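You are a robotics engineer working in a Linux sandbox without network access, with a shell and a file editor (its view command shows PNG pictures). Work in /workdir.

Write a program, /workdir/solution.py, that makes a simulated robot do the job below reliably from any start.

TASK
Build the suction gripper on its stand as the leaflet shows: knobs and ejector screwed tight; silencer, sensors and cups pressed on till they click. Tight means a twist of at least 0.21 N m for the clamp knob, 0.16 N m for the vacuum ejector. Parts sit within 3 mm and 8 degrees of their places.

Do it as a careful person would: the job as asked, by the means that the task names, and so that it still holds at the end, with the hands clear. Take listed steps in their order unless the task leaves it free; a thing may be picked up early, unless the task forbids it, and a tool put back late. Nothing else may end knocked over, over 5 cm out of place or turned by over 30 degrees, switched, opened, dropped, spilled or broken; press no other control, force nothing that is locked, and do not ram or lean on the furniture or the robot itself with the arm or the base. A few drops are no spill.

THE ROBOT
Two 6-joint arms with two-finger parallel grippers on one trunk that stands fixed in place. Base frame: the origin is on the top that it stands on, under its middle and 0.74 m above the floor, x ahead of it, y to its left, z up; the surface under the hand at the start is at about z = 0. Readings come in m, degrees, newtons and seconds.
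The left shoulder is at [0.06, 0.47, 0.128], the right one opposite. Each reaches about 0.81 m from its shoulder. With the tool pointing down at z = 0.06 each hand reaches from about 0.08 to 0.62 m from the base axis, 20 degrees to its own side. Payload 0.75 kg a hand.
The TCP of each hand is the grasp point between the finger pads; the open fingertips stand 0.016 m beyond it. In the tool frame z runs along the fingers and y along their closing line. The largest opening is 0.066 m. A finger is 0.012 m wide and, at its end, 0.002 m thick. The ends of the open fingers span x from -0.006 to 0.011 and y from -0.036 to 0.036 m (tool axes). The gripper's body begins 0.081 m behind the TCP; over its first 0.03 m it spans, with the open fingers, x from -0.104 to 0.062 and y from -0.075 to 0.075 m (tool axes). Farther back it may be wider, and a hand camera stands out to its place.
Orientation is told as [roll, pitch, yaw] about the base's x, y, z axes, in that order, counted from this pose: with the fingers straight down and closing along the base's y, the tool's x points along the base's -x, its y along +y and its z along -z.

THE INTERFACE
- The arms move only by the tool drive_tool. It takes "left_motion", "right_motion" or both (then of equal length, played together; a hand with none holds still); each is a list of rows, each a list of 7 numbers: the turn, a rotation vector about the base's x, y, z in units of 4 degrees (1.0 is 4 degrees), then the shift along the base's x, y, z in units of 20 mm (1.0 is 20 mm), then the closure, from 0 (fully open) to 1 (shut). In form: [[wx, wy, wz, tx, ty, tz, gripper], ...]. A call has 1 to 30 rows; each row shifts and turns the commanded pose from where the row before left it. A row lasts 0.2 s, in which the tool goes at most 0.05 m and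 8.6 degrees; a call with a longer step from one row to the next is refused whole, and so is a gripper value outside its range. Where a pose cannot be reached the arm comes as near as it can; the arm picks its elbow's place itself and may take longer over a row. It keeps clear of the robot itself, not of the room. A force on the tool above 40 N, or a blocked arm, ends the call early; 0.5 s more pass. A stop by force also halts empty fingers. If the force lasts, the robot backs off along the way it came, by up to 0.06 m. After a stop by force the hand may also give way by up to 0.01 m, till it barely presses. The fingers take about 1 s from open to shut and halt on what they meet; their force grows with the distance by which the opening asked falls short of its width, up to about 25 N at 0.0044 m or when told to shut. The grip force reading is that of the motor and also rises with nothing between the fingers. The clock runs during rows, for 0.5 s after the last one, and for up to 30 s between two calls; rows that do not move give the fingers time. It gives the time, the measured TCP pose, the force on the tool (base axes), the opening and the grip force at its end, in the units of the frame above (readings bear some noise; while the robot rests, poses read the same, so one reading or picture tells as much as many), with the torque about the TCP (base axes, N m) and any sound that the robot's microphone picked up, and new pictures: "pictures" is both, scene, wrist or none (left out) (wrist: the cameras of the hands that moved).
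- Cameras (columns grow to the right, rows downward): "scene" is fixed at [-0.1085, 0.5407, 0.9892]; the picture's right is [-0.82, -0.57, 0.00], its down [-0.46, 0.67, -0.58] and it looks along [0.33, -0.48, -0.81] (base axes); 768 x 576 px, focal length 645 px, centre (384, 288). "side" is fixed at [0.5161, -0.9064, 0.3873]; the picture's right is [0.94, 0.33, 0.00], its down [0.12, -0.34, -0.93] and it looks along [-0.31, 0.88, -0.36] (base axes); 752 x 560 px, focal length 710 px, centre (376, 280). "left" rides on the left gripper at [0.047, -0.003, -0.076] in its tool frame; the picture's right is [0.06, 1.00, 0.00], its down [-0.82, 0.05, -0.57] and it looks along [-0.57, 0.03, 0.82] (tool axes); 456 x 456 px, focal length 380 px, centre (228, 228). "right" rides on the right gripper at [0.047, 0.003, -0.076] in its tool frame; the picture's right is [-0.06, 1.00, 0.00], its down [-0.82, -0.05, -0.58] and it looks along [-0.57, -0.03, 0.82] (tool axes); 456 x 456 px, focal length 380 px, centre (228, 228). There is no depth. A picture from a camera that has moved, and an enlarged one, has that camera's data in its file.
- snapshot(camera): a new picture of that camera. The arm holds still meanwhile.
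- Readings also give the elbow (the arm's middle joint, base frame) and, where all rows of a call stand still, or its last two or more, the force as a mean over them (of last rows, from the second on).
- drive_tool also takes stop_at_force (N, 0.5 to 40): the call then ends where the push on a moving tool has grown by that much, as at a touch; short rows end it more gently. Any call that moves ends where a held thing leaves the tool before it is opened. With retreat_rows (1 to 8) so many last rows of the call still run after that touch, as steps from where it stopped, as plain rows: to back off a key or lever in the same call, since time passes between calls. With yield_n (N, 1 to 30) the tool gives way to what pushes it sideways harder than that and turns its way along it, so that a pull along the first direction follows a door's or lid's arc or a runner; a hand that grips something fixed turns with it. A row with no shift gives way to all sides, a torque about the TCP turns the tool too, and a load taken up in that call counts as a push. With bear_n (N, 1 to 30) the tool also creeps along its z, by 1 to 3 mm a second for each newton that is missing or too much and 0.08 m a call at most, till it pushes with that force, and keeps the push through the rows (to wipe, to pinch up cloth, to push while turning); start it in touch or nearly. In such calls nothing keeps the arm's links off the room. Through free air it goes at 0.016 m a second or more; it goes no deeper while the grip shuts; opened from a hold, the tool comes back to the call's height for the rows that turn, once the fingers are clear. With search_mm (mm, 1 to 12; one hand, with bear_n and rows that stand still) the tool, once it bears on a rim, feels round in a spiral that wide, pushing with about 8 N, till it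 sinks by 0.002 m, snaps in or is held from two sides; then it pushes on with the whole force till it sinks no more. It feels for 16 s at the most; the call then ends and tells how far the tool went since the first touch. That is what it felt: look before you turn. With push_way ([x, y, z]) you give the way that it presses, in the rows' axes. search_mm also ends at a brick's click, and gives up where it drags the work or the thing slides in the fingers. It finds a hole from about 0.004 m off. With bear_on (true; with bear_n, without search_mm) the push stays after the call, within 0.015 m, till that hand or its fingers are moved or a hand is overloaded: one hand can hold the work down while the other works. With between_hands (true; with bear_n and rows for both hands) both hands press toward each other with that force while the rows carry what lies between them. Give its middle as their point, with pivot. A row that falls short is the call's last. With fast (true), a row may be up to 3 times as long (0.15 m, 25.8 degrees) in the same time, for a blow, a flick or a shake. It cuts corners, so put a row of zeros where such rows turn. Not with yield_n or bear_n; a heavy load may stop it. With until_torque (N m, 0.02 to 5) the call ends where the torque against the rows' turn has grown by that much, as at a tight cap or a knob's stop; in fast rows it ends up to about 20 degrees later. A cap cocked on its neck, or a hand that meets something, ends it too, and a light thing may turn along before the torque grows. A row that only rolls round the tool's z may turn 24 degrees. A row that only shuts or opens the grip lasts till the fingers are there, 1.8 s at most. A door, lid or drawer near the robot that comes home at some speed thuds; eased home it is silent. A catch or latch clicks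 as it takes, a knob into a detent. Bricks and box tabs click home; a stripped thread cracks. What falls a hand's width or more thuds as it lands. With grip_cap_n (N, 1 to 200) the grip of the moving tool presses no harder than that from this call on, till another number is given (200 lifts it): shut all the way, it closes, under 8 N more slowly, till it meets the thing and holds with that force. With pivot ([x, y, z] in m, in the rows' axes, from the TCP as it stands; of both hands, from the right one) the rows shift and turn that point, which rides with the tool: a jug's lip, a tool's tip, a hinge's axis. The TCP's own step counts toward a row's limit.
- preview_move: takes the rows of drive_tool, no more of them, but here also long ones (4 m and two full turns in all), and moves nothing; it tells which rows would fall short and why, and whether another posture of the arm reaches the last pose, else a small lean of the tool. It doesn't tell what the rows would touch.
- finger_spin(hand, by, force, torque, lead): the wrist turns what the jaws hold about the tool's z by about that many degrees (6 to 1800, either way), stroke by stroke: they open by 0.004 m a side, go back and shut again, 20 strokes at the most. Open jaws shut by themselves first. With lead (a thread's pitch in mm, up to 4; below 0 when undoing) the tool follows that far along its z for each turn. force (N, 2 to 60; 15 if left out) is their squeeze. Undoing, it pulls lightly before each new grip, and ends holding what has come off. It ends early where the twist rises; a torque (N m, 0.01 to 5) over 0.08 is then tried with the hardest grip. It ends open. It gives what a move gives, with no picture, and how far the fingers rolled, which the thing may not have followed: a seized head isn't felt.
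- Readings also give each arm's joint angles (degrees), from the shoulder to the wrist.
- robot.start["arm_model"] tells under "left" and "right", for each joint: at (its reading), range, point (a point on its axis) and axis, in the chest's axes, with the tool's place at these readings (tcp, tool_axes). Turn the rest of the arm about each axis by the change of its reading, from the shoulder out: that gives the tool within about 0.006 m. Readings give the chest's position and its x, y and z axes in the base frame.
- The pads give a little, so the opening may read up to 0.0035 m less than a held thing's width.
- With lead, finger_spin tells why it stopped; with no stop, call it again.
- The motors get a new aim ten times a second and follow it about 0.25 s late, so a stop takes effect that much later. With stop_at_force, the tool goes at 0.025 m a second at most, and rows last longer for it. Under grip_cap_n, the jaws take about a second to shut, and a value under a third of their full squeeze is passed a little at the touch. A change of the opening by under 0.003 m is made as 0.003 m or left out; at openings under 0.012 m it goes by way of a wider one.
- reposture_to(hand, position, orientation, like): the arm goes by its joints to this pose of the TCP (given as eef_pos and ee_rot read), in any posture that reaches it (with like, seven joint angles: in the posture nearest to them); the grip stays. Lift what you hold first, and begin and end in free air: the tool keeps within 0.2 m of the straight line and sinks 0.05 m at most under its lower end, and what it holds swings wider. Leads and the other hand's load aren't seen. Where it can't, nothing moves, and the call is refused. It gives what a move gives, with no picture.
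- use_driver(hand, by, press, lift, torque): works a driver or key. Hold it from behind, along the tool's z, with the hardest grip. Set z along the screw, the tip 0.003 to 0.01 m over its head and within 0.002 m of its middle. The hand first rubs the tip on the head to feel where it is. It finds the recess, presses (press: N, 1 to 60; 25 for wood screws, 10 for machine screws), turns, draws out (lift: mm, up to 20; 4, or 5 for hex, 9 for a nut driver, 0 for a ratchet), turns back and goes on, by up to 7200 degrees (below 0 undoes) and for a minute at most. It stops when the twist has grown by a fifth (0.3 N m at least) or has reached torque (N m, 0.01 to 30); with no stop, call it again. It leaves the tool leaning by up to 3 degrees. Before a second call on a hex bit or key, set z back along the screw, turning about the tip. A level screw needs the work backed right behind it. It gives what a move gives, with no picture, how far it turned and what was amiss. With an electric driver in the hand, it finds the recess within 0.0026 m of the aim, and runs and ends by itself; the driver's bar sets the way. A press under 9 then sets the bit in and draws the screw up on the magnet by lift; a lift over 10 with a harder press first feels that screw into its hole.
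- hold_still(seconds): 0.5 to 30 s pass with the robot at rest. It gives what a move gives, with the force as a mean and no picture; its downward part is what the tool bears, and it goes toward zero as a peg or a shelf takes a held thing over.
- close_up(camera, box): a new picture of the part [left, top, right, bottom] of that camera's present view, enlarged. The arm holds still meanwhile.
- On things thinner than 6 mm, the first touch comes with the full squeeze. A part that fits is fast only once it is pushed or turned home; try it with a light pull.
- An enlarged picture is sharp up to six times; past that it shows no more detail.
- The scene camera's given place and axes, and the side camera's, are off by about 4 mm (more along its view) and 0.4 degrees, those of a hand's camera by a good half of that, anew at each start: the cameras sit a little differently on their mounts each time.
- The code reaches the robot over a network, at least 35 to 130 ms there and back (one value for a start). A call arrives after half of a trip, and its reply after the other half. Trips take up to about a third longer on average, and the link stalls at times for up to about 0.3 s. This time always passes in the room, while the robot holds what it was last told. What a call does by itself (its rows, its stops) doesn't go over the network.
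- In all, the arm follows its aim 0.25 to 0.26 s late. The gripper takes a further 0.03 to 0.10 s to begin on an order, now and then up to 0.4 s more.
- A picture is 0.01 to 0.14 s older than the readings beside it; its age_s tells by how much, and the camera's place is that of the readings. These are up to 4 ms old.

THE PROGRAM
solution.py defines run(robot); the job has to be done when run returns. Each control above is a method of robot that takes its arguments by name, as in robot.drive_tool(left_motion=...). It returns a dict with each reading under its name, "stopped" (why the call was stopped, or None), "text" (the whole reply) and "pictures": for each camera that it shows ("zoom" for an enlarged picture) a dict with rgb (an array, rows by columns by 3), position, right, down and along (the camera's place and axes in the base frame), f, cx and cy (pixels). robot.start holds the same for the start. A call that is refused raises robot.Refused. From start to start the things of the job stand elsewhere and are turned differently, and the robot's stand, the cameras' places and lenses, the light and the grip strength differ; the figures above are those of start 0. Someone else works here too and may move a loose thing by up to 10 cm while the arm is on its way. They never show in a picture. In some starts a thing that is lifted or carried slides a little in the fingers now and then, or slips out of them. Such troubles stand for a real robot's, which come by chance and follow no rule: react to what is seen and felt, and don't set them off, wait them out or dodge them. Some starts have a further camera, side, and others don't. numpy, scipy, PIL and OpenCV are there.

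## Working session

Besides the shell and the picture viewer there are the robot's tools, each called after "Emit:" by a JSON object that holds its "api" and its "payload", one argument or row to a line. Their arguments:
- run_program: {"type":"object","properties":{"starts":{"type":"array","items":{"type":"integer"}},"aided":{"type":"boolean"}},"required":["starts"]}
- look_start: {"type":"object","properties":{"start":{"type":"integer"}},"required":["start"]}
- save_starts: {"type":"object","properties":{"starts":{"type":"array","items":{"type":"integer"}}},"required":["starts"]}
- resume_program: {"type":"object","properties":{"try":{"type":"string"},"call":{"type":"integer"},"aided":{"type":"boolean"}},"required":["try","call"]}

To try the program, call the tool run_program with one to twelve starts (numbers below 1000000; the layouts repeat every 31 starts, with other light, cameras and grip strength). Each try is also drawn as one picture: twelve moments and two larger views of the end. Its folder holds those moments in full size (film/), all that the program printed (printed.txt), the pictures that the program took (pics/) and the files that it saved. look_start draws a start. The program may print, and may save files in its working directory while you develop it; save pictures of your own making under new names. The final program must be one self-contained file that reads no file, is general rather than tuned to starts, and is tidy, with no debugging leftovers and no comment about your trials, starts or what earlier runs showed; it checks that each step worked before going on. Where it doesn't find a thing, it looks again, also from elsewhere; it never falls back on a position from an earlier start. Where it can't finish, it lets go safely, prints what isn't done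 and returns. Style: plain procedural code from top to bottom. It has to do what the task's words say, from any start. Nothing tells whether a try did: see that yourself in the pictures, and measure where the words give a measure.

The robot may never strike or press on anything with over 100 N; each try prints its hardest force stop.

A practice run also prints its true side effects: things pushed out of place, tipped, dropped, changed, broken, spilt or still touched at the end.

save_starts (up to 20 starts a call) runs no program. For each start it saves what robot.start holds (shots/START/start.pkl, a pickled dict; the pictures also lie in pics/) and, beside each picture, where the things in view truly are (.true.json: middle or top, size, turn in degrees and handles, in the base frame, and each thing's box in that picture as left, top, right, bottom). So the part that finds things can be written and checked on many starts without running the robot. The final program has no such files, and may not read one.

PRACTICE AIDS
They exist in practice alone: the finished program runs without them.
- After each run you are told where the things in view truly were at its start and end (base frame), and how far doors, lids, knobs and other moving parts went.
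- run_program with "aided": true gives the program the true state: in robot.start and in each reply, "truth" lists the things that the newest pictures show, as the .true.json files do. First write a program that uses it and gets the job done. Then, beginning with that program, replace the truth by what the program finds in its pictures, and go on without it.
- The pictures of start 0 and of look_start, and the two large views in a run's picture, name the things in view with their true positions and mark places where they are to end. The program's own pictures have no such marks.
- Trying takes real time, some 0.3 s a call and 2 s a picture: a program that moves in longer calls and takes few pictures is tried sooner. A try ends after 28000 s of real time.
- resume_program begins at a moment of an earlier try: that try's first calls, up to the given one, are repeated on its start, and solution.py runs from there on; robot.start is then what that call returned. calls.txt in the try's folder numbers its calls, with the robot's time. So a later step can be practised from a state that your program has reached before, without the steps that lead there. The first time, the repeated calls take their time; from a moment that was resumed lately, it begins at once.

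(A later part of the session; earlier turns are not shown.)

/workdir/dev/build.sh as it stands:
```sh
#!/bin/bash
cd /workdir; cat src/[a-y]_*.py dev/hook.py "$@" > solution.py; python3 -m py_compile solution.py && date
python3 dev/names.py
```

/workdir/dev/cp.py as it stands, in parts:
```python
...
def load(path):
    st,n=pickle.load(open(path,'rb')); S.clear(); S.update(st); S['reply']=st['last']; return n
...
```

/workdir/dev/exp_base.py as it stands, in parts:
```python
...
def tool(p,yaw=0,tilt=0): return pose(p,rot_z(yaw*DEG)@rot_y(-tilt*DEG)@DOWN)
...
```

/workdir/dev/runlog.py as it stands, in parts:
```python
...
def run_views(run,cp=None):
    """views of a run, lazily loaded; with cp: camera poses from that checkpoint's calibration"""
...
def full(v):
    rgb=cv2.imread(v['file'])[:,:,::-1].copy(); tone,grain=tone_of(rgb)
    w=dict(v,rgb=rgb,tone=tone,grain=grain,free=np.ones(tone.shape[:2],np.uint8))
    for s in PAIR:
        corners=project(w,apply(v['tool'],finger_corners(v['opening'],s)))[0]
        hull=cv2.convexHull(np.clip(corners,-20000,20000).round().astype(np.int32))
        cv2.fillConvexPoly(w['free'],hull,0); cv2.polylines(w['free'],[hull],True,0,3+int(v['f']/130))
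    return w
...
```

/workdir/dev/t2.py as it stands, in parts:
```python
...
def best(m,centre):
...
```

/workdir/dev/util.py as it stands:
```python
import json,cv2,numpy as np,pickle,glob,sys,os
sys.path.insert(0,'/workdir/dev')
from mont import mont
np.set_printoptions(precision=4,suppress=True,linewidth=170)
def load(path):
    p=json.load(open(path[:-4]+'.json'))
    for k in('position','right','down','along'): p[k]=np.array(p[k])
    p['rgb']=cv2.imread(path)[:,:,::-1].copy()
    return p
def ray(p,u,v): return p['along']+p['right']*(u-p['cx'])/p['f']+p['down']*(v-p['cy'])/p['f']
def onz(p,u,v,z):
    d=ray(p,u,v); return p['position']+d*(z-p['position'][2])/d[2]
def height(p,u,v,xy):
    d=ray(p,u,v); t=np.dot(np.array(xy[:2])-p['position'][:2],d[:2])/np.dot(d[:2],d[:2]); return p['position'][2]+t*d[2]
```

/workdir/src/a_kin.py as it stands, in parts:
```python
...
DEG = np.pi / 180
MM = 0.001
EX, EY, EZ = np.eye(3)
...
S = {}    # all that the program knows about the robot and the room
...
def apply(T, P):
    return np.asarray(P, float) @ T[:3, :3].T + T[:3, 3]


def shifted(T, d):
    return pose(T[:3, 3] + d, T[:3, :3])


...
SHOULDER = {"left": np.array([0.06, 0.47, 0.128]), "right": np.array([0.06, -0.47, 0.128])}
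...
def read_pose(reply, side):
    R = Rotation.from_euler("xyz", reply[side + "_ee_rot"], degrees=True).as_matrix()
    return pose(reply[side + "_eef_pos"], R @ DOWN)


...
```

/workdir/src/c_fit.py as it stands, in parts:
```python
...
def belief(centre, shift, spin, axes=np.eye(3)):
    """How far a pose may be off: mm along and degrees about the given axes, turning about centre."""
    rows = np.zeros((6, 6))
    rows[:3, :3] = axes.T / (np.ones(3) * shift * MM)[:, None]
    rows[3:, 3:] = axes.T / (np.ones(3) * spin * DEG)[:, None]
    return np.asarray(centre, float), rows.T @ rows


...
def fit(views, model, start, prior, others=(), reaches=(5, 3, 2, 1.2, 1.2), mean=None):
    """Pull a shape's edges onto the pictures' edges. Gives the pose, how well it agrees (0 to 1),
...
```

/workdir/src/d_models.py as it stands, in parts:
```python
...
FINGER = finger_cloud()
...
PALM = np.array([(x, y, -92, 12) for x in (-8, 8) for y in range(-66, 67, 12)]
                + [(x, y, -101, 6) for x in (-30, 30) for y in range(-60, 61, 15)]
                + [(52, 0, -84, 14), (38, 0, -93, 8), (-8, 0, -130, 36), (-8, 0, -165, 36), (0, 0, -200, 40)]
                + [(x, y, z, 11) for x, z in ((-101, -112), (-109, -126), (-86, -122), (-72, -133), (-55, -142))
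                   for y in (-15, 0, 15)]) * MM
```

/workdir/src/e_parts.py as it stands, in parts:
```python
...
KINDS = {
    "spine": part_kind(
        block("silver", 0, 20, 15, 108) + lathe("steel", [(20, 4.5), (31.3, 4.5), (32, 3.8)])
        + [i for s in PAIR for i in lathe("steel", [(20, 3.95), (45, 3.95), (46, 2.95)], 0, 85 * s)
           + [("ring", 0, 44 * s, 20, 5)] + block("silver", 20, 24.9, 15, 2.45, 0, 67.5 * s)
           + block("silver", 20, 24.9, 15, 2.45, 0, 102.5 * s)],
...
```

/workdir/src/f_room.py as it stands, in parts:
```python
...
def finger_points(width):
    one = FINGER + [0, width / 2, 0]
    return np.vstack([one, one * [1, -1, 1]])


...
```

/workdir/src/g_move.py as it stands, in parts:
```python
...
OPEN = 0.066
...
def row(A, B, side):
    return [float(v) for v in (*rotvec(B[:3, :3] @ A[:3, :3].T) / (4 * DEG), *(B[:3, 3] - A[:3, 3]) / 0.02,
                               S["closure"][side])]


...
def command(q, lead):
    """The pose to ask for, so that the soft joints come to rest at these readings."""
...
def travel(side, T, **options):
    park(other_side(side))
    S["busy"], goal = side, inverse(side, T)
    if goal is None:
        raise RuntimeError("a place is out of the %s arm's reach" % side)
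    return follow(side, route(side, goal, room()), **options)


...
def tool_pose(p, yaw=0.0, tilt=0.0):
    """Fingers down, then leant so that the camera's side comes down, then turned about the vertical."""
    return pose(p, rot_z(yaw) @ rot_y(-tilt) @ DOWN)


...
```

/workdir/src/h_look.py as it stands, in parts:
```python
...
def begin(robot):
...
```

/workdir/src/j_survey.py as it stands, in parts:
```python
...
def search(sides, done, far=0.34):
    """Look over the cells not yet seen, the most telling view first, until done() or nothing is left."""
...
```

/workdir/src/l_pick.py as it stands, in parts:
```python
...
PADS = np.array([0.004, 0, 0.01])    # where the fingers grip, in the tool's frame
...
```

View /workdir/runs/024_start127/film.png

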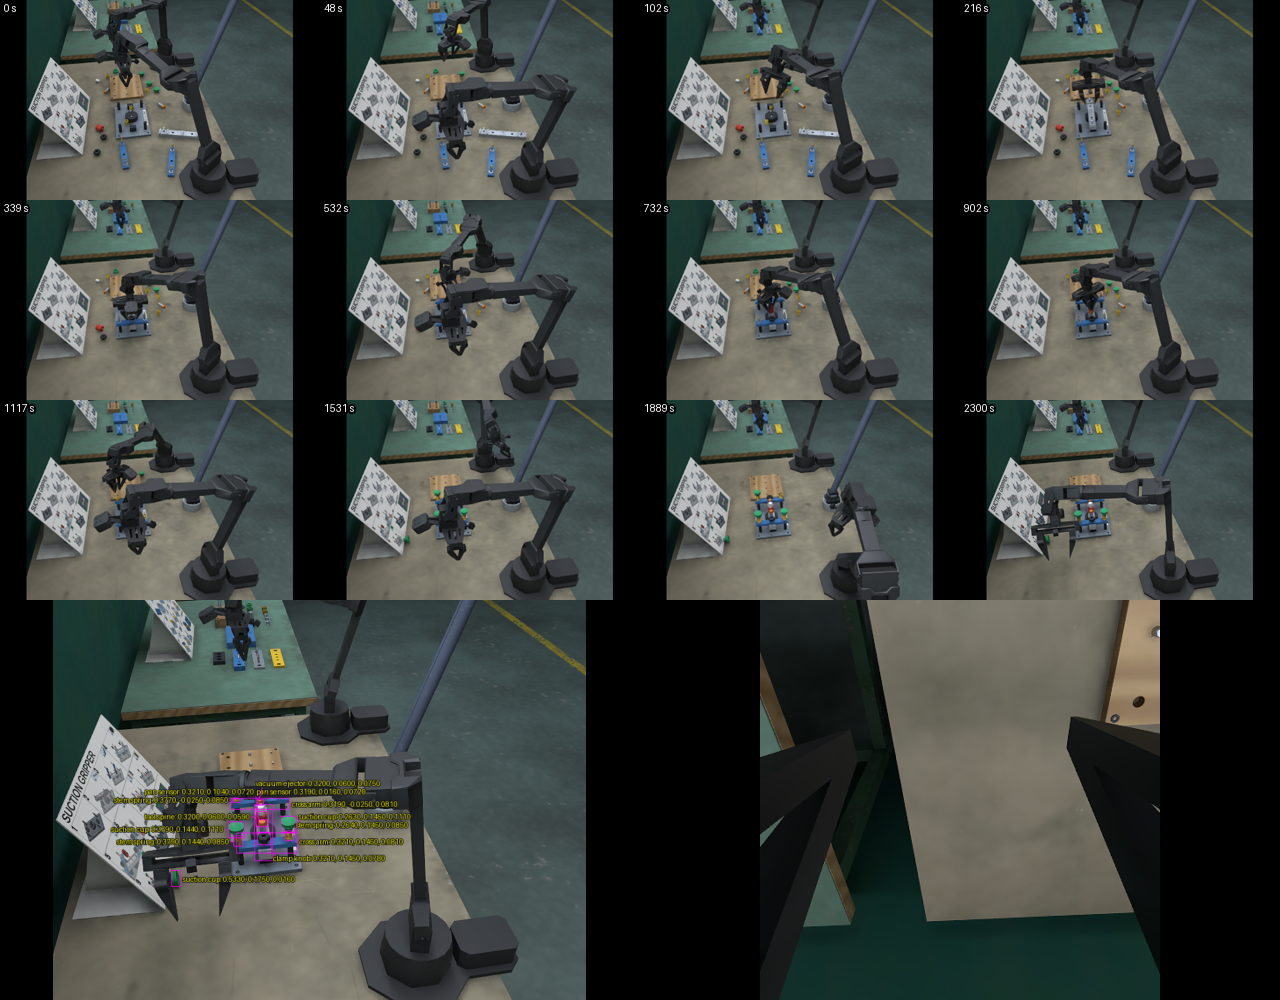

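```bash
cd /workdir && cat src/a_kin.py | sed -n 1,127p | grep -v '^$' | head -120; sed -n '/^KINDS/,/^}/p' src/e_parts.py; sed -n '/^def holds/,/^KINDS/p' src/e_parts.py; grep -n -B1 -A7 "^FINGER\b\|^PALM" src/d_models.py
```

```text
import time
import numpy as np
import cv2
from scipy.spatial.transform import Rotation
DEG = np.pi / 180
MM = 0.001
EX, EY, EZ = np.eye(3)
SIDES = ("left", "right")
PAIR = (1, -1)
S = {}    # all that the program knows about the robot and the room
# ---------------------------------------------------------------- poses (4 x 4 matrices, metres)
def unit(v):
    return v / max(np.linalg.norm(v), 1e-12)
def turn(rotvec):
    return cv2.Rodrigues(np.asarray(rotvec, float))[0]
def rotvec(R):
    return Rotation.from_matrix(R[:3, :3]).as_rotvec()
def rot_y(a):
    c, s = np.cos(a), np.sin(a)
    return np.array([[c, 0, s], [0, 1, 0], [-s, 0, c]])
def rot_z(a):
    c, s = np.cos(a), np.sin(a)
    return np.array([[c, -s, 0], [s, c, 0], [0, 0, 1]])
def pose(p=(0, 0, 0), R=None):
    T = np.eye(4)
    T[:3, 3] = p
    if R is not None:
        T[:3, :3] = R
    return T
def inv(T):
    return np.linalg.inv(T)
def apply(T, P):
    return np.asarray(P, float) @ T[:3, :3].T + T[:3, 3]
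def shifted(T, d):
    return pose(T[:3, 3] + d, T[:3, :3])
def wrap(a):
    return (a + np.pi) % (2 * np.pi) - np.pi
def angle(a, b):
    return float(np.arccos(np.clip(unit(a) @ unit(b), -1, 1)))
def alike_poses(A, B, shift, swing):
    return np.linalg.norm(A[:3, 3] - B[:3, 3]) < shift and np.trace(A[:3, :3].T @ B[:3, :3]) > 1 + 2 * np.cos(swing)
def between(A, B, s):
    return pose(A[:3, 3] + s * (B[:3, 3] - A[:3, 3]), turn(s * rotvec(B[:3, :3] @ A[:3, :3].T)) @ A[:3, :3])
DOWN = np.diag([-1.0, 1.0, -1.0])
# ---------------------------------------------------------------- arm kinematics
SHOULDER = {"left": np.array([0.06, 0.47, 0.128]), "right": np.array([0.06, -0.47, 0.128])}
UPPER, FORE, HAND, CRANK = 0.30594, 0.3, 0.1998, np.arctan(0.2)
Q_LOW = np.array([-175, -104, 2, -175, -105, -175]) * DEG
Q_HIGH = np.array([175, 70, 167, 175, 126, 175]) * DEG
def arm_points(q):
    """Elbow and wrist centre, from the shoulder."""
    out = np.array([np.cos(q[0]), np.sin(q[0]), 0])
    elbow = UPPER * (np.sin(q[1] + CRANK) * out + np.cos(q[1] + CRANK) * EZ)
    return elbow, elbow + FORE * (np.sin(q[1] + q[2]) * out + np.cos(q[1] + q[2]) * EZ)
def arm_pose(q):
    R = rot_z(q[0]) @ rot_y(q[1] + q[2]) @ rot_z(q[3]) @ rot_y(q[4]) @ rot_z(q[5])
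    return pose(arm_points(q)[1] + HAND * R[:, 2], R)
def arm_angles(T):
    """Joint angles for a tool pose given from the shoulder (elbow up, wrist bent down), or None beyond reach."""
    w = T[:3, 3] - HAND * T[:3, 2]
    r, d = np.hypot(w[0], w[1]), np.linalg.norm(w)
    if not 0.05 < d < UPPER + FORE + 0.002:
        return None
    upper = np.arctan2(r, w[2]) - np.arccos(min(1.0, (UPPER ** 2 + d * d - FORE ** 2) / (2 * UPPER * d)))
    fore = np.arctan2(r - UPPER * np.sin(upper), w[2] - UPPER * np.cos(upper))
    waist = np.arctan2(w[1], w[0])
    W = (rot_z(waist) @ rot_y(fore)).T @ T[:3, :3]
    return np.array([waist, upper - CRANK, fore - upper + CRANK, np.arctan2(W[1, 2], W[0, 2]),
                     np.arccos(np.clip(W[2, 2], -1, 1)), np.arctan2(W[2, 1], -W[2, 0])])
def forward(side, q):
    """The true tool pose at true joint angles."""
    return S["base"][side] @ arm_pose(q)
def inverse(side, T):
    return arm_angles(inv(S["base"][side]) @ T)
def read_pose(reply, side):
    R = Rotation.from_euler("xyz", reply[side + "_ee_rot"], degrees=True).as_matrix()
    return pose(reply[side + "_eef_pos"], R @ DOWN)
def read_angles(side, T):
    """The motors' angles behind a tool pose as the robot tells it."""
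    return arm_angles(shifted(T, -SHOULDER[side]))
KINDS = {
    "spine": part_kind(
        block("silver", 0, 20, 15, 108) + lathe("steel", [(20, 4.5), (31.3, 4.5), (32, 3.8)])
        + [i for s in PAIR for i in lathe("steel", [(20, 3.95), (45, 3.95), (46, 2.95)], 0, 85 * s)
           + [("ring", 0, 44 * s, 20, 5)] + block("silver", 20, 24.9, 15, 2.45, 0, 67.5 * s)
           + block("silver", 20, 24.9, 15, 2.45, 0, 102.5 * s)],
        1, "silver", [0], 30, 10, holds((0, 15, 30), [12], (8, 5)),
        holds([45], [12], [5]) + holds((0, 15), [28], [5.5]) + holds([30], [28], [4.5]), spins=(np.pi / 2, -np.pi / 2)),
    "cross arm": part_kind(
        block("blue", 0, 12, 73, 13) + [("ring", 0, 0, 12, 4.45)]
        + [i for x in (-58, 58) for i in lathe("steel", [(16, 4.95), (41.9, 4.95), (43, 3.85)], x)
           + lathe("brass", [(43, 3.5), (49.7, 3.5), (51, 2.35)], x) + [("cone", x, 0, 12, 16, 8.2, 8.2, "steel")]],
        2, "blue", [0], 26, 26, holds([0], [10], [6]) + holds([15], [10], [4.7]) + holds([30], [10], [4]),
        spins=(0, np.pi)),
    "knob": part_kind(
        rod("brass", 0, 9.5, 8.1) + star(9.5, 14) + star(18.5, 14) + star(20, 12.6)
        + [("ring", 0, 0, 20, 4.75), ("cone", 0, 0, 9.5, 18.5, 12.9, 12.9, "black")]
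        + [("cone", 11.4 * np.cos(a), 11.4 * np.sin(a), 9.5, 18.5, 3.6, 3.6, "black") for a in np.arange(6) * np.pi / 3],
        2, "black", [0, 54, 90, 180], 29, 14,
        holds([0], [14], (7, 5)) + holds((25, 45), [14], (6, 4)) + holds([135], [13], [2.5]),
        holds([0], [16], [2.5]) + holds((70, 90, 110, 160), [14], [3]),
        bulk=rod("brass", 0, 9.5, 8.1) + rod("black", 9.5, 20, 15)),
    "ejector": part_kind(
        lathe("red", [(0, 13.9), (14.4, 13.9), (29.3, 13.9), (30, 13.2)]) + [("ring", 0, 0, 0, 5.5)]
        + lathe("brass", [(30, 3.5), (37, 3.5), (38, 2.6)]),
        1, "red", [90, 0], 28, 12, holds([0], [20], (11, 6)) + holds((40, 45, 50, 90), [16], (8, 5)),
        holds((60, 90, 120), (7, 15, 23), [5]) + holds([90], [19], [8], 90)),
    "silencer": part_kind(
        lathe("white", [(0, 9), (22, 9), (24, 7)]) + [("ring", 0, 0, 0, 4.7)],
        1, "white", [90, 0, 180], 18, 8, holds((0, 20), [15], (8, 5)) + holds((45, 52, 60, 90, 135), [14], (5, 3.5)),
        holds((60, 90, 120), (5, 18), [4]) + holds([90], [12], [6], 90)),
    "sensor": part_kind(
        lathe("brass", [(0, 3.7), (1.3, 5), (11, 5)]) + rod("steel", 11, 41, 8)
        + lathe("orange", [(41, 8), (52, 8), (53, 7)])[1:],
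        2, "orange", [90], 16, 11,
        holds((0, 20), [44], [9]) + holds((45, 52, 60), [41], (4.5, 3.5)) + holds((70, 90, 110), [30], [4.5]),
        holds((60, 90, 120), (16, 22, 38, 47), [4]) + holds([90], [26.5], [5], 90)),
    "spring": part_kind(
        rod("yellow", 1.5, 24.5, 8.45) + [("ring", 0, 0, z, 5.3) for z in (0.5, 25.5)],
        4, "yellow", [0, 90], 17, 35, holds((0, 20, 35), [16], (9, 5)) + holds((45, 52, 60, 90), [14], (4.5, 3.5)),
        holds((0, 30), [21], [4]) + holds((60, 90, 120), (6, 20), [4]) + holds([90], [13], [6], 90),
        bulk=rod("yellow", 0, 26, 8.6)),
    "cup": part_kind(
        lathe("green", [(0, 8.7), (10, 9), (12, 15), (14, 16), (16.1, 14.3), (24, 17.5)]) + [("ring", 0, 0, 0, 4.6)],
        4, "green", [0, 59, 82, 150, 180], 34, 8,
        holds((0, 15, 30, 45, 60), [19], (9, 6)) + holds([90], [17], [2.5]) + holds((125, 140), [3.5], [4]),
        holds((0, 30, 60, 90, 120), [19], [4])),
}
def holds(leans, heights, depths, swivel=0):
    """Ways to hold a part: the fingers' lean against its axis, the height on the axis, the depth from the
    fingertips, and the hand's swivel (90 degrees: by the end faces)."""
    return [(lean * DEG, height * MM, depth * MM, swivel * DEG)
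            for lean in sorted({s * a for a in leans for s in PAIR}) for height in heights for depth in depths]


def part_kind(items, count, colour, rests, width, entry, usual, spare=(), bulk=None, spins=None):
    """A kind of part. It stands on z = 0 as it is built in; rests are the tilts at which it can lie (degrees);
    entry is how far it goes onto its seat; the spare holds are for getting it out of a tight place;
    spins are the turns about its axis that leave it the same, if it is not round."""
    model = shape(items)
    bulk = shape(bulk) if bulk else model
    return {"model": model, "bulk": bulk, "skin": outline(bulk, np.ones(3), 6 * MM)[0], "count": count,
            "spots": {paint: spots(bulk, paint) for paint in (colour, "brass")}, "colour": colour,
            "rests": np.array(rests) * DEG, "width": width * MM, "entry": entry * MM, "spins": spins,
            "holds": usual, "spare": list(spare)}


KINDS = {
45-
46:FINGER = finger_cloud()
47-FINGER_BALLS = np.tile(np.clip(-0.06 * FINGER[:, 2], 0, 1.5 * MM), 2)    # radii that close the gaps between the points
48:PALM = np.array([(x, y, -92, 12) for x in (-8, 8) for y in range(-66, 67, 12)]
49-                + [(x, y, -101, 6) for x in (-30, 30) for y in range(-60, 61, 15)]
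50-                + [(52, 0, -84, 14), (38, 0, -93, 8), (-8, 0, -130, 36), (-8, 0, -165, 36), (0, 0, -200, 40)]
51-                + [(x, y, z, 11) for x, z in ((-101, -112), (-109, -126), (-86, -122), (-72, -133), (-55, -142))
52-                   for y in (-15, 0, 15)]) * MM
53-
```

```bash
cd /workdir && cat > dev/e_prev.py <<'E'
def run(robot):
  try:
    begin(robot)
    out=[]
    for side,azs in (('left',(-80,-20)),('right',(50,))):
        travel(side,tool_pose((0.27,0.36 if side=='left' else -0.36,0.16)))
        here=shifted(command(S['q'][side],S['lead'][side]),SHOULDER[side])
        here=read_pose(S['reply'],side)
        for az in azs:
          u=np.array([np.cos(az*DEG),np.sin(az*DEG),0])
          for yaw,lean in ((0,0),(45,0),(90,0),(135,0),(0,30),(0,-30),(90,30),(60,-45),(0,-60)):
            for z in (0.02,0.045,0.07,0.1):
              for c in ((0,0.5,1) if (yaw,lean) in((0,0),(90,0)) and az==-80 else (0.5,)):
                S['closure'][side]=c
                P=[tool_pose(SHOULDER[side]*[1,1,0]+r*u+z*EZ,(az+yaw)*DEG,lean*DEG) for r in np.arange(0.23,0.088,-0.005)]
                rows=[row(here,P[0],side)]+[row(a,b,side) for a,b in zip(P,P[1:])]
                r=robot.preview_move(**{side+'_motion':rows})
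                out.append((side,az,yaw,lean,z,c,np.array(P),{k:v for k,v in r.items() if k!='pictures'}))
        S['closure'][side]=0
    _pk.dump(out,open('prev.pkl','wb')); print(len(out)); print(out[0][-1]['text'][:1500])
  except Exception: print(_tb.format_exc())
E
bash dev/build.sh dev/e_prev.py; sed -n '/^def begin/,/^def /p' src/j_survey.py
```

```text
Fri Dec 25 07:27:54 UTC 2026
```

```bash
cd /workdir && grep -n -A22 '^def begin' src/*.py | cut -d- -f3- | cut -c1-160; cat src/j_survey.py | sed -n '/^def first_look/,$p'
```

```text
src/h_look.py:202:def begin(robot):
    start = robot.start
    S.update(robot=robot, reply=start, parts=[], built={}, sightings=[], finger_marks=[], balance={}, lens={},
             busy="right", failed=[], trying=(None, None), snaps=0, leeway=0.0,
             q={side: read_angles(side, read_pose(start, side)) for side in SIDES},
             told_mount={side: inv(read_pose(start, side)) @ camera_pose(start["pictures"][side]) for side in SIDES},
             lead={side: np.zeros(6) for side in SIDES}, closure=dict.fromkeys(SIDES, 0.0), held=dict.fromkeys(SIDES),
             x=np.r_[0.3, 0, 0, 0.01, -0.3, np.zeros(35)], leaflet=pose((0.6, 0, 0)))
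    S.update(calibrated(S["x"]), aim=dict(S["q"]))
    update_hands()
    for side in SIDES:
        find_fingers(side, start["pictures"][side])
    calibrate()


def level_search(view, model, centre, far):
    """The pose of a fixture that stands on the table within so far of a place, from a fixed camera."""
    tries, radius = [], far * view["f"] / np.linalg.norm(view["T"][:3, 3] - (*centre, 0))
    for yaw in range(-12, 13, 4):
        tries += slide(view, model, pose((*centre, 0), rot_z(yaw * DEG)), radius, keep=2)
    tries.sort(key=lambda t: -t[0])
    fits = []
    for _, T in tries[:5]:
def first_look():
    """Find the fixtures, calibrate both arms on the stand and list the parts."""
    for side in SIDES:
        park(side)
    find_fixtures()
    space = solids(furniture())
    S["open_cells"] = np.array([distance(space, cell[None]) > 0.008 for cell in CELLS], float)
    for side, half in (("right", CELLS[:, 1] < 0), ("left", CELLS[:, 1] >= 0)):
        S["unseen"] = S["open_cells"] * half
        calibrate_arm(side)
        search([side], all_found)
    S["unseen"] = S["open_cells"].copy()
    search(SIDES, all_found, 0.28)
```

Emit:
{"api": "run_program", "payload": {
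  "starts": [151],
  "aided": true
}}

```text
start 151: the program ran to its end; ended at 17 s after 128 calls; force stops 0; side effects: none; picture: runs/025_start151/film.png
truly, at the start (base frame, m): tool spine middle [0.32, 0.304, 0.023], turned 168.0 degrees; cross arm middle [0.105, 0.231, 0.025], turned 112.0 degrees; stem spring middle [0.272, -0.237, 0.027], turned -81.0 degrees; stem spring middle [0.156, -0.329, 0.013], turned -143.0 degrees; cross arm middle [0.07, 0.32, 0.025], turned -90.0 degrees; stem spring middle [0.393, -0.361, 0.013], turned 45.0 degrees; stem spring middle [0.455, -0.145, 0.013], turned -130.0 degrees; clamp knob middle [0.371, 0.221, 0.01], turned -175.0 degrees; pan sensor middle [0.42, 0.081, 0.008], turned -96.0 degrees; suction cup middle [0.305, -0.188, 0.026], turned -164.0 degrees; suction cup middle [0.436, -0.3, 0.012], turned -29.0 degrees; clamp knob middle [0.22, 0.47, 0.01], turned 34.0 degrees; pan sensor middle [0.109, -0.306, 0.008], turned -89.0 degrees; suction cup middle [0.256, -0.369, 0.012], turned -77.0 degrees; suction cup middle [0.229, -0.057, 0.02], turned 161.0 degrees; vacuum ejector middle [0.429, 0.18, 0.014], turned 72.0 degrees
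truly, at the end (base frame, m): tool spine middle [0.32, 0.304, 0.023], turned 168.0 degrees; cross arm middle [0.105, 0.231, 0.025], turned 112.0 degrees; stem spring middle [0.272, -0.237, 0.027], turned -81.0 degrees; stem spring middle [0.156, -0.329, 0.013], turned -143.0 degrees; cross arm middle [0.07, 0.32, 0.025], turned -90.0 degrees; stem spring middle [0.393, -0.361, 0.013], turned 45.0 degrees; stem spring middle [0.455, -0.145, 0.013], turned -130.0 degrees; clamp knob middle [0.371, 0.221, 0.01], turned -175.0 degrees; pan sensor middle [0.42, 0.081, 0.008], turned -96.0 degrees; suction cup middle [0.305, -0.188, 0.026], turned -164.0 degrees; suction cup middle [0.436, -0.3, 0.012], turned -29.0 degrees; clamp knob middle [0.22, 0.47, 0.01], turned 34.0 degrees; pan sensor middle [0.109, -0.306, 0.008], turned -89.0 degrees; suction cup middle [0.256, -0.369, 0.012], turned -77.0 degrees; suction cup middle [0.229, -0.057, 0.02], turned 161.0 degrees; vacuum ejector middle [0.429, 0.18, 0.014], turned 72.0 degrees
124
left hand would fall short: row 21, 22, 23, 24, 25, 26, 27, 28, 29 (row 21: the arm would meet the robot's body; short by 0.005 m and 0.0 degrees; no clear posture reaches the last pose from here)
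```

```bash
cd /workdir/dev && cat > an28.py <<'E'
from runlog import *
import re
D=pickle.load(open('/workdir/runs/025_start151/prev.pkl','rb'))
tab={}
for side,az,yaw,lean,z,c,P,r in D:
    t=r['text']; m=re.search(r'\(row (\d+): ([^;]*); short by ([\d.]+) m and ([\d.]+)',t)
    if m:
        k=int(m.group(1))-1; rad=0.23-0.005*k+float(m.group(3)); s='%.0f%s'%(rad*1000,'' if 'body' in m.group(2) else '*')
    else: s='-'
    tab.setdefault((side,az,yaw,lean,c),[]).append(s)
for k,v in tab.items(): print(k,v)
E
python3 an28.py
```

```text
('left', -80, 0, 0, 0) ['135', '129', '121', '117']
('left', -80, 0, 0, 0.5) ['135', '129', '121', '117']
('left', -80, 0, 0, 1) ['135', '129', '121', '117']
('left', -80, 45, 0, 0.5) ['166', '158', '147', '125']
('left', -80, 90, 0, 0) ['169', '165', '156', '142']
('left', -80, 90, 0, 0.5) ['169', '165', '156', '142']
('left', -80, 90, 0, 1) ['169', '165', '156', '142']
('left', -80, 135, 0, 0.5) ['168', '164', '151', '135']
('left', -80, 0, 30, 0.5) ['203', '201', '154', '121']
('left', -80, 0, -30, 0.5) ['115', '124', '124', '115']
('left', -80, 90, 30, 0.5) ['181', '166', '162', '140']
('left', -80, 60, -45, 0.5) ['150', '148', '142', '133']
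('left', -80, 0, -60, 0.5) ['113', '126', '126', '-']
('left', -20, 0, 0, 0.5) ['139', '131', '126', '108']
('left', -20, 45, 0, 0.5) ['170', '159', '149', '128']
('left', -20, 90, 0, 0.5) ['176', '172', '162', '125']
('left', -20, 135, 0, 0.5) ['175', '169', '156', '99']
('left', -20, 0, 30, 0.5) ['212', '202', '154', '120']
('left', -20, 0, -30, 0.5) ['121', '129', '129', '97']
('left', -20, 90, 30, 0.5) ['183', '172', '167', '149']
('left', -20, 60, -45, 0.5) ['151', '155', '155', '109']
('left', -20, 0, -60, 0.5) ['119', '132', '132', '-']
('right', 50, 0, 0, 0.5) ['138', '129', '126', '99']
('right', 50, 45, 0, 0.5) ['169', '158', '149', '118']
('right', 50, 90, 0, 0.5) ['176', '172', '162', '116']
('right', 50, 135, 0, 0.5) ['273*', '268*', '264*', '260*']
('right', 50, 0, 30, 0.5) ['212', '204', '154', '120']
('right', 50, 0, -30, 0.5) ['120', '129', '129', '97']
('right', 50, 90, 30, 0.5) ['181', '171', '165', '149']
('right', 50, 60, -45, 0.5) ['150', '154', '154', '117']
('right', 50, 0, -60, 0.5) ['117', '132', '132', '-']
```

```bash
cd /workdir/dev && cat >> an28.py <<'E'
from scipy.optimize import least_squares
obs=[]
for side,az,yaw,lean,z,c,P,r in D:
    m=re.search(r'\(row (\d+): ([^;]*); short by ([\d.]+) m and ([\d.]+)',r['text'])
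    if c==0.5 and m and 'body' in m.group(2): obs.append((side,az,yaw,lean,z,0.23-0.005*(int(m.group(1))-1)+float(m.group(3))))
def gap(x,side,az,yaw,lean,z,rad):
    u=np.array([np.cos(az*DEG),np.sin(az*DEG),0]); T=tool_pose(rad*u+z*EZ,(az+yaw)*DEG,lean*DEG)
    P=np.vstack([apply(T,finger_points(OPEN+x[4]*MM)),apply(T,PALM[:,:3])]); R=np.r_[np.zeros(len(FINGER)*2),PALM[:,3]]
    r=np.hypot(P[:,0]-x[5]*MM,P[:,1]); 
    def cyl(rr,lo,hi):
        o=np.c_[r-rr,abs(P[:,2]-(lo+hi)/2)-(hi-lo)/2]
        return (np.linalg.norm(np.maximum(o,0),axis=1)+np.minimum(o.max(1),0)-R).min()
    return min(cyl(x[0]*MM-0.008,x[1]*MM+0.008,x[2]*MM-0.008)-0.008,cyl(x[3]*MM,0,0.16))
f=lambda x:np.array([gap(x,*o) for o in obs])*1000
s=least_squares(f,[118,20,80,50,0,0],loss='soft_l1',diff_step=1e-2,x_scale=10); print(s.x.round(1))
res=f(s.x)
for i in range(0,len(obs),4): pass
t={}
for o,e in zip(obs,res): t.setdefault(o[:4],[]).append(round(e))
for k,v in t.items(): print(k,v)
E
python3 an28.py | tail -29; cd ..; sed -n '/^def finger_cloud/,/^FINGER =/p' src/d_models.py; grep -n "own_gap\|OWN_ZONES" src/*.py | cut -c1-190
```

```text
('right', 50, 60, -45, 0.5) ['150', '154', '154', '117']
('right', 50, 0, -60, 0.5) ['117', '132', '132', '-']
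[110.6  27.6  84.3  47.7   0.7   6.6]
('left', -80, 0, 0) [1, -1, -2, 3]
('left', -80, 45, 0) [-4, -6, -5, 0]
('left', -80, 90, 0) [1, -2, -1, 0]
('left', -80, 135, 0) [1, 1, 3, 4]
('left', -80, 0, 30) [-10, -3, 4, -27]
('left', -80, 0, -30) [-2, 0, 0, 4]
('left', -80, 90, 30) [12, 0, 5, -2]
('left', -80, 60, -45) [-3, -5, -10, 3]
('left', -80, 0, -60) [-1, -1, -1]
('left', -20, 0, 0) [1, -2, -1, 0]
('left', -20, 45, 0) [-4, -8, -7, 0]
('left', -20, 90, 0) [3, 0, 0, 0]
('left', -20, 135, 0) [2, -1, 1, -7]
('left', -20, 0, 30) [-6, -5, -1, -27]
('left', -20, 0, -30) [0, 1, 1, 1]
('left', -20, 90, 30) [9, 1, 4, 0]
('left', -20, 60, -45) [-6, -2, -2, 3]
('left', -20, 0, -60) [1, 1, 1]
('right', 50, 0, 0) [1, -3, 0, 0]
('right', 50, 45, 0) [-2, -6, -5, 0]
('right', 50, 90, 0) [5, 2, 2, 0]
('right', 50, 0, 30) [-4, -3, 1, -27]
('right', 50, 0, -30) [0, 2, 2, 1]
('right', 50, 90, 30) [6, 1, 2, 1]
('right', 50, 60, -45) [-4, 0, 0, 3]
('right', 50, 0, -60) [0, 2, 2]
def finger_cloud():
    """Points round one finger, y counted from its gripping face."""
    points = []
    for back in (0, 3, 6, 10, 14, 19, 25, 31, 37, 43, 49, 55, 61, 68, 78, 90):
        low, high = (-1.4 - 0.45 * back, 9 + 0.28 * back) if back < 60 else (-27, 27) if back < 70 else (-20, 20)
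        inner, outer = 0.08 * min(back, 60), min(1.5 + 0.42 * back, 23)
        points += [(x, y, 16 - back) for x in np.linspace(low, high, max(4, int((high - low) / 7) + 2))
                   for y in np.linspace(inner, outer, int((outer - inner) / 6.5) + 2) if x in (low, high) or y in (inner, outer)]
    return np.array(points) * MM


FINGER = finger_cloud()
src/f_room.py:40:OWN_ZONES = solids([(KEEP_OUT, pose())])
src/f_room.py:90:def own_gap(T, width):
src/f_room.py:92:    return min(distance(OWN_ZONES, apply(T, finger_points(width))), distance(OWN_ZONES, apply(T, PALM[:, :3]), PALM[:, 3]))
src/g_move.py:150:    gap = min(body_gap(space, side, T, q), finger_gap(space, T, width), T[2, 3] - 0.016 - floor, own_gap(T, width) + 0.012)
src/g_move.py:153:        gap = min(gap, distance(space, points), points[:, 2].min() - floor, distance(OWN_ZONES, points) + 0.012)
src/g_move.py:224:    if S["closure"][side] > 0 and own_gap(S["at"][side], OPEN) < 0.006:
src/k_plan.py:77:    gaps, own = [], min(own_gap(T, widths[-1]), own_gap(backed(T, 0.05), widths[-1]) + 0.005) + leeway
src/l_pick.py:124:    return max(poses, key=lambda T: -1 if reach(side, T) is None else min(own_gap(T, OPEN), 0.008))
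src/l_pick.py:171:        if reach(side, end, 0) is not None and own_gap(end, opening(side)) > -0.004:
```

```bash
cd /workdir/dev && cat > an29.py <<'E'
from runlog import *
import sys
for r in sorted(glob.glob('/workdir/runs/02[34]_*'))[::3]:
    V=run_views(r); k=0
    for v in V:
        if v['f']<600 or not 0.012<v['opening']<0.035: continue
        c=[p for p in v['parts'] if p['kind']=='cup' and 'in_hand' in p and np.linalg.norm(v['tool']@p['in_hand']-p['T'])<1e-6]
        if not c: continue
        k+=1
        if k%5!=2: continue
        p=c[0]; w=full(v); tool=v['tool']; prior=belief(apply(tool,PADS),(1,.6,1),(1.5,5,1.5),tool[:3,:3]); best=[]
        for ky in np.arange(0.56,1.03,0.04):
            for kx in (1,1.06,1.12):
                D=np.diag([1,ky,1,1.]); ih=p['in_hand']@np.diag([kx,kx,1,1]); D[1,1]/=kx
                mean=tool@D@ih
                T,a=fit([w],KINDS['cup']['model'],mean,prior,reaches=(12,8,4,3,2,1.5),mean=mean)[:2]
                best.append((round(a,2),round(ky,2),kx))
        best.sort(reverse=True); print(r[-3:],v['n'],'w %.1f'%(v['opening']*1000),[tuple(map(float,b)) for b in best[:3]],flush=True)
        if k>12: break
E
timeout 500 python3 an29.py
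```

```text
(no output)
```

```bash
cd /workdir/dev && sed -i "s/np.linalg.norm(v\['tool'\]@p\['in_hand'\]-p\['T'\])<1e-6/np.linalg.norm(v['tool'][:3,3]-p['T'][:3,3])<0.035/" an29.py && python3 - <<'E'
from runlog import *
V=run_views('/workdir/runs/024_start145'); print(len(V)); print([(v['n'],round(v['f']),v['opening']) for v in V if 700<v['n']<725])
E
timeout 500 python3 an29.py
```

```text
342
[(705, 380, 0.0291), (707, 380, 0.0291), (708, 953, 0.0291), (710, 380, 0.0291), (711, 948, 0.0291), (719, 380, 0.0291), (720, 953, 0.0291), (722, 380, 0.046), (723, 1196, 0.046)]
101 625 w 21.1 [(0.62, 0.72, 1.0), (0.58, 0.64, 1.0), (0.54, 0.72, 1.12)]
101 683 w 21.6 [(0.97, 0.68, 1.0), (0.83, 0.68, 1.06), (0.63, 0.72, 1.06)]
101 747 w 21.1 [(0.6, 0.72, 1.0), (0.6, 0.64, 1.0), (0.57, 0.68, 1.0)]
101 797 w 30.7 [(0.58, 0.92, 1.0), (0.54, 0.96, 1.0), (0.52, 1.0, 1.0)]
106 629 w 21.8 [(0.92, 0.72, 1.06), (0.91, 0.68, 1.0), (0.52, 0.72, 1.12)]
106 682 w 33.0 [(0.91, 1.0, 1.0), (0.41, 0.96, 1.0), (0.29, 0.92, 1.0)]
106 757 w 31.7 [(0.52, 0.96, 1.0), (0.52, 0.92, 1.0), (0.51, 1.0, 1.0)]
110 796 w 21.9 [(0.66, 0.72, 1.0), (0.58, 0.64, 1.0), (0.56, 0.68, 1.0)]
110 874 w 21.9 [(0.74, 0.68, 1.0), (0.66, 0.72, 1.0), (0.52, 0.64, 1.0)]
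110 909 w 21.9 [(0.64, 0.72, 1.0), (0.59, 0.68, 1.0), (0.54, 0.72, 1.06)]
110 975 w 31.2 [(0.88, 1.0, 1.0), (0.68, 1.0, 1.06), (0.39, 0.96, 1.0)]
t93 763 w 22.4 [(0.63, 0.72, 1.0), (0.61, 0.68, 1.0), (0.51, 0.72, 1.06)]
t93 825 w 21.8 [(0.92, 0.72, 1.06), (0.74, 0.68, 1.0), (0.63, 0.72, 1.0)]
t93 889 w 22.1 [(0.91, 0.72, 1.06), (0.85, 0.68, 1.0), (0.57, 0.72, 1.0)]
126 717 w 28.2 [(0.73, 0.88, 1.0), (0.54, 0.84, 1.0), (0.52, 0.92, 1.0)]
126 783 w 29.1 [(0.9, 0.88, 1.0), (0.79, 0.88, 1.06), (0.52, 0.92, 1.06)]
126 836 w 25.8 [(0.5, 0.84, 1.06), (0.49, 0.84, 1.0), (0.46, 0.88, 1.06)]
126 894 w 25.1 [(0.54, 0.96, 1.12), (0.5, 0.92, 1.0), (0.47, 1.0, 1.12)]
131 713 w 28.1 [(0.98, 0.88, 1.0), (0.95, 0.88, 1.06), (0.6, 0.92, 1.12)]
131 779 w 28.1 [(0.64, 0.88, 1.0), (0.62, 0.84, 1.0), (0.43, 0.88, 1.06)]
131 873 w 29.0 [(0.89, 0.84, 1.0), (0.79, 0.88, 1.06), (0.69, 0.84, 1.06)]
143 689 w 28.5 [(0.68, 0.88, 1.0), (0.56, 0.8, 1.0), (0.53, 0.88, 1.06)]
143 749 w 28.8 [(0.9, 0.88, 1.06), (0.87, 0.84, 1.0), (0.81, 0.88, 1.0)]
143 804 w 25.5 [(0.53, 0.92, 1.06), (0.44, 0.92, 1.12), (0.43, 0.92, 1.0)]
143 847 w 27.3 [(0.82, 0.96, 1.12), (0.81, 0.96, 1.06), (0.63, 1.0, 1.12)]
149 710 w 27.4 [(0.69, 0.88, 1.0), (0.58, 0.8, 1.0), (0.56, 0.92, 1.0)]
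149 762 w 27.2 [(0.9, 0.96, 1.12), (0.88, 0.92, 1.06), (0.57, 0.92, 1.12)]
149 841 w 32.6 [(0.97, 1.0, 1.0), (0.84, 1.0, 1.06), (0.46, 0.96, 1.0)]
```

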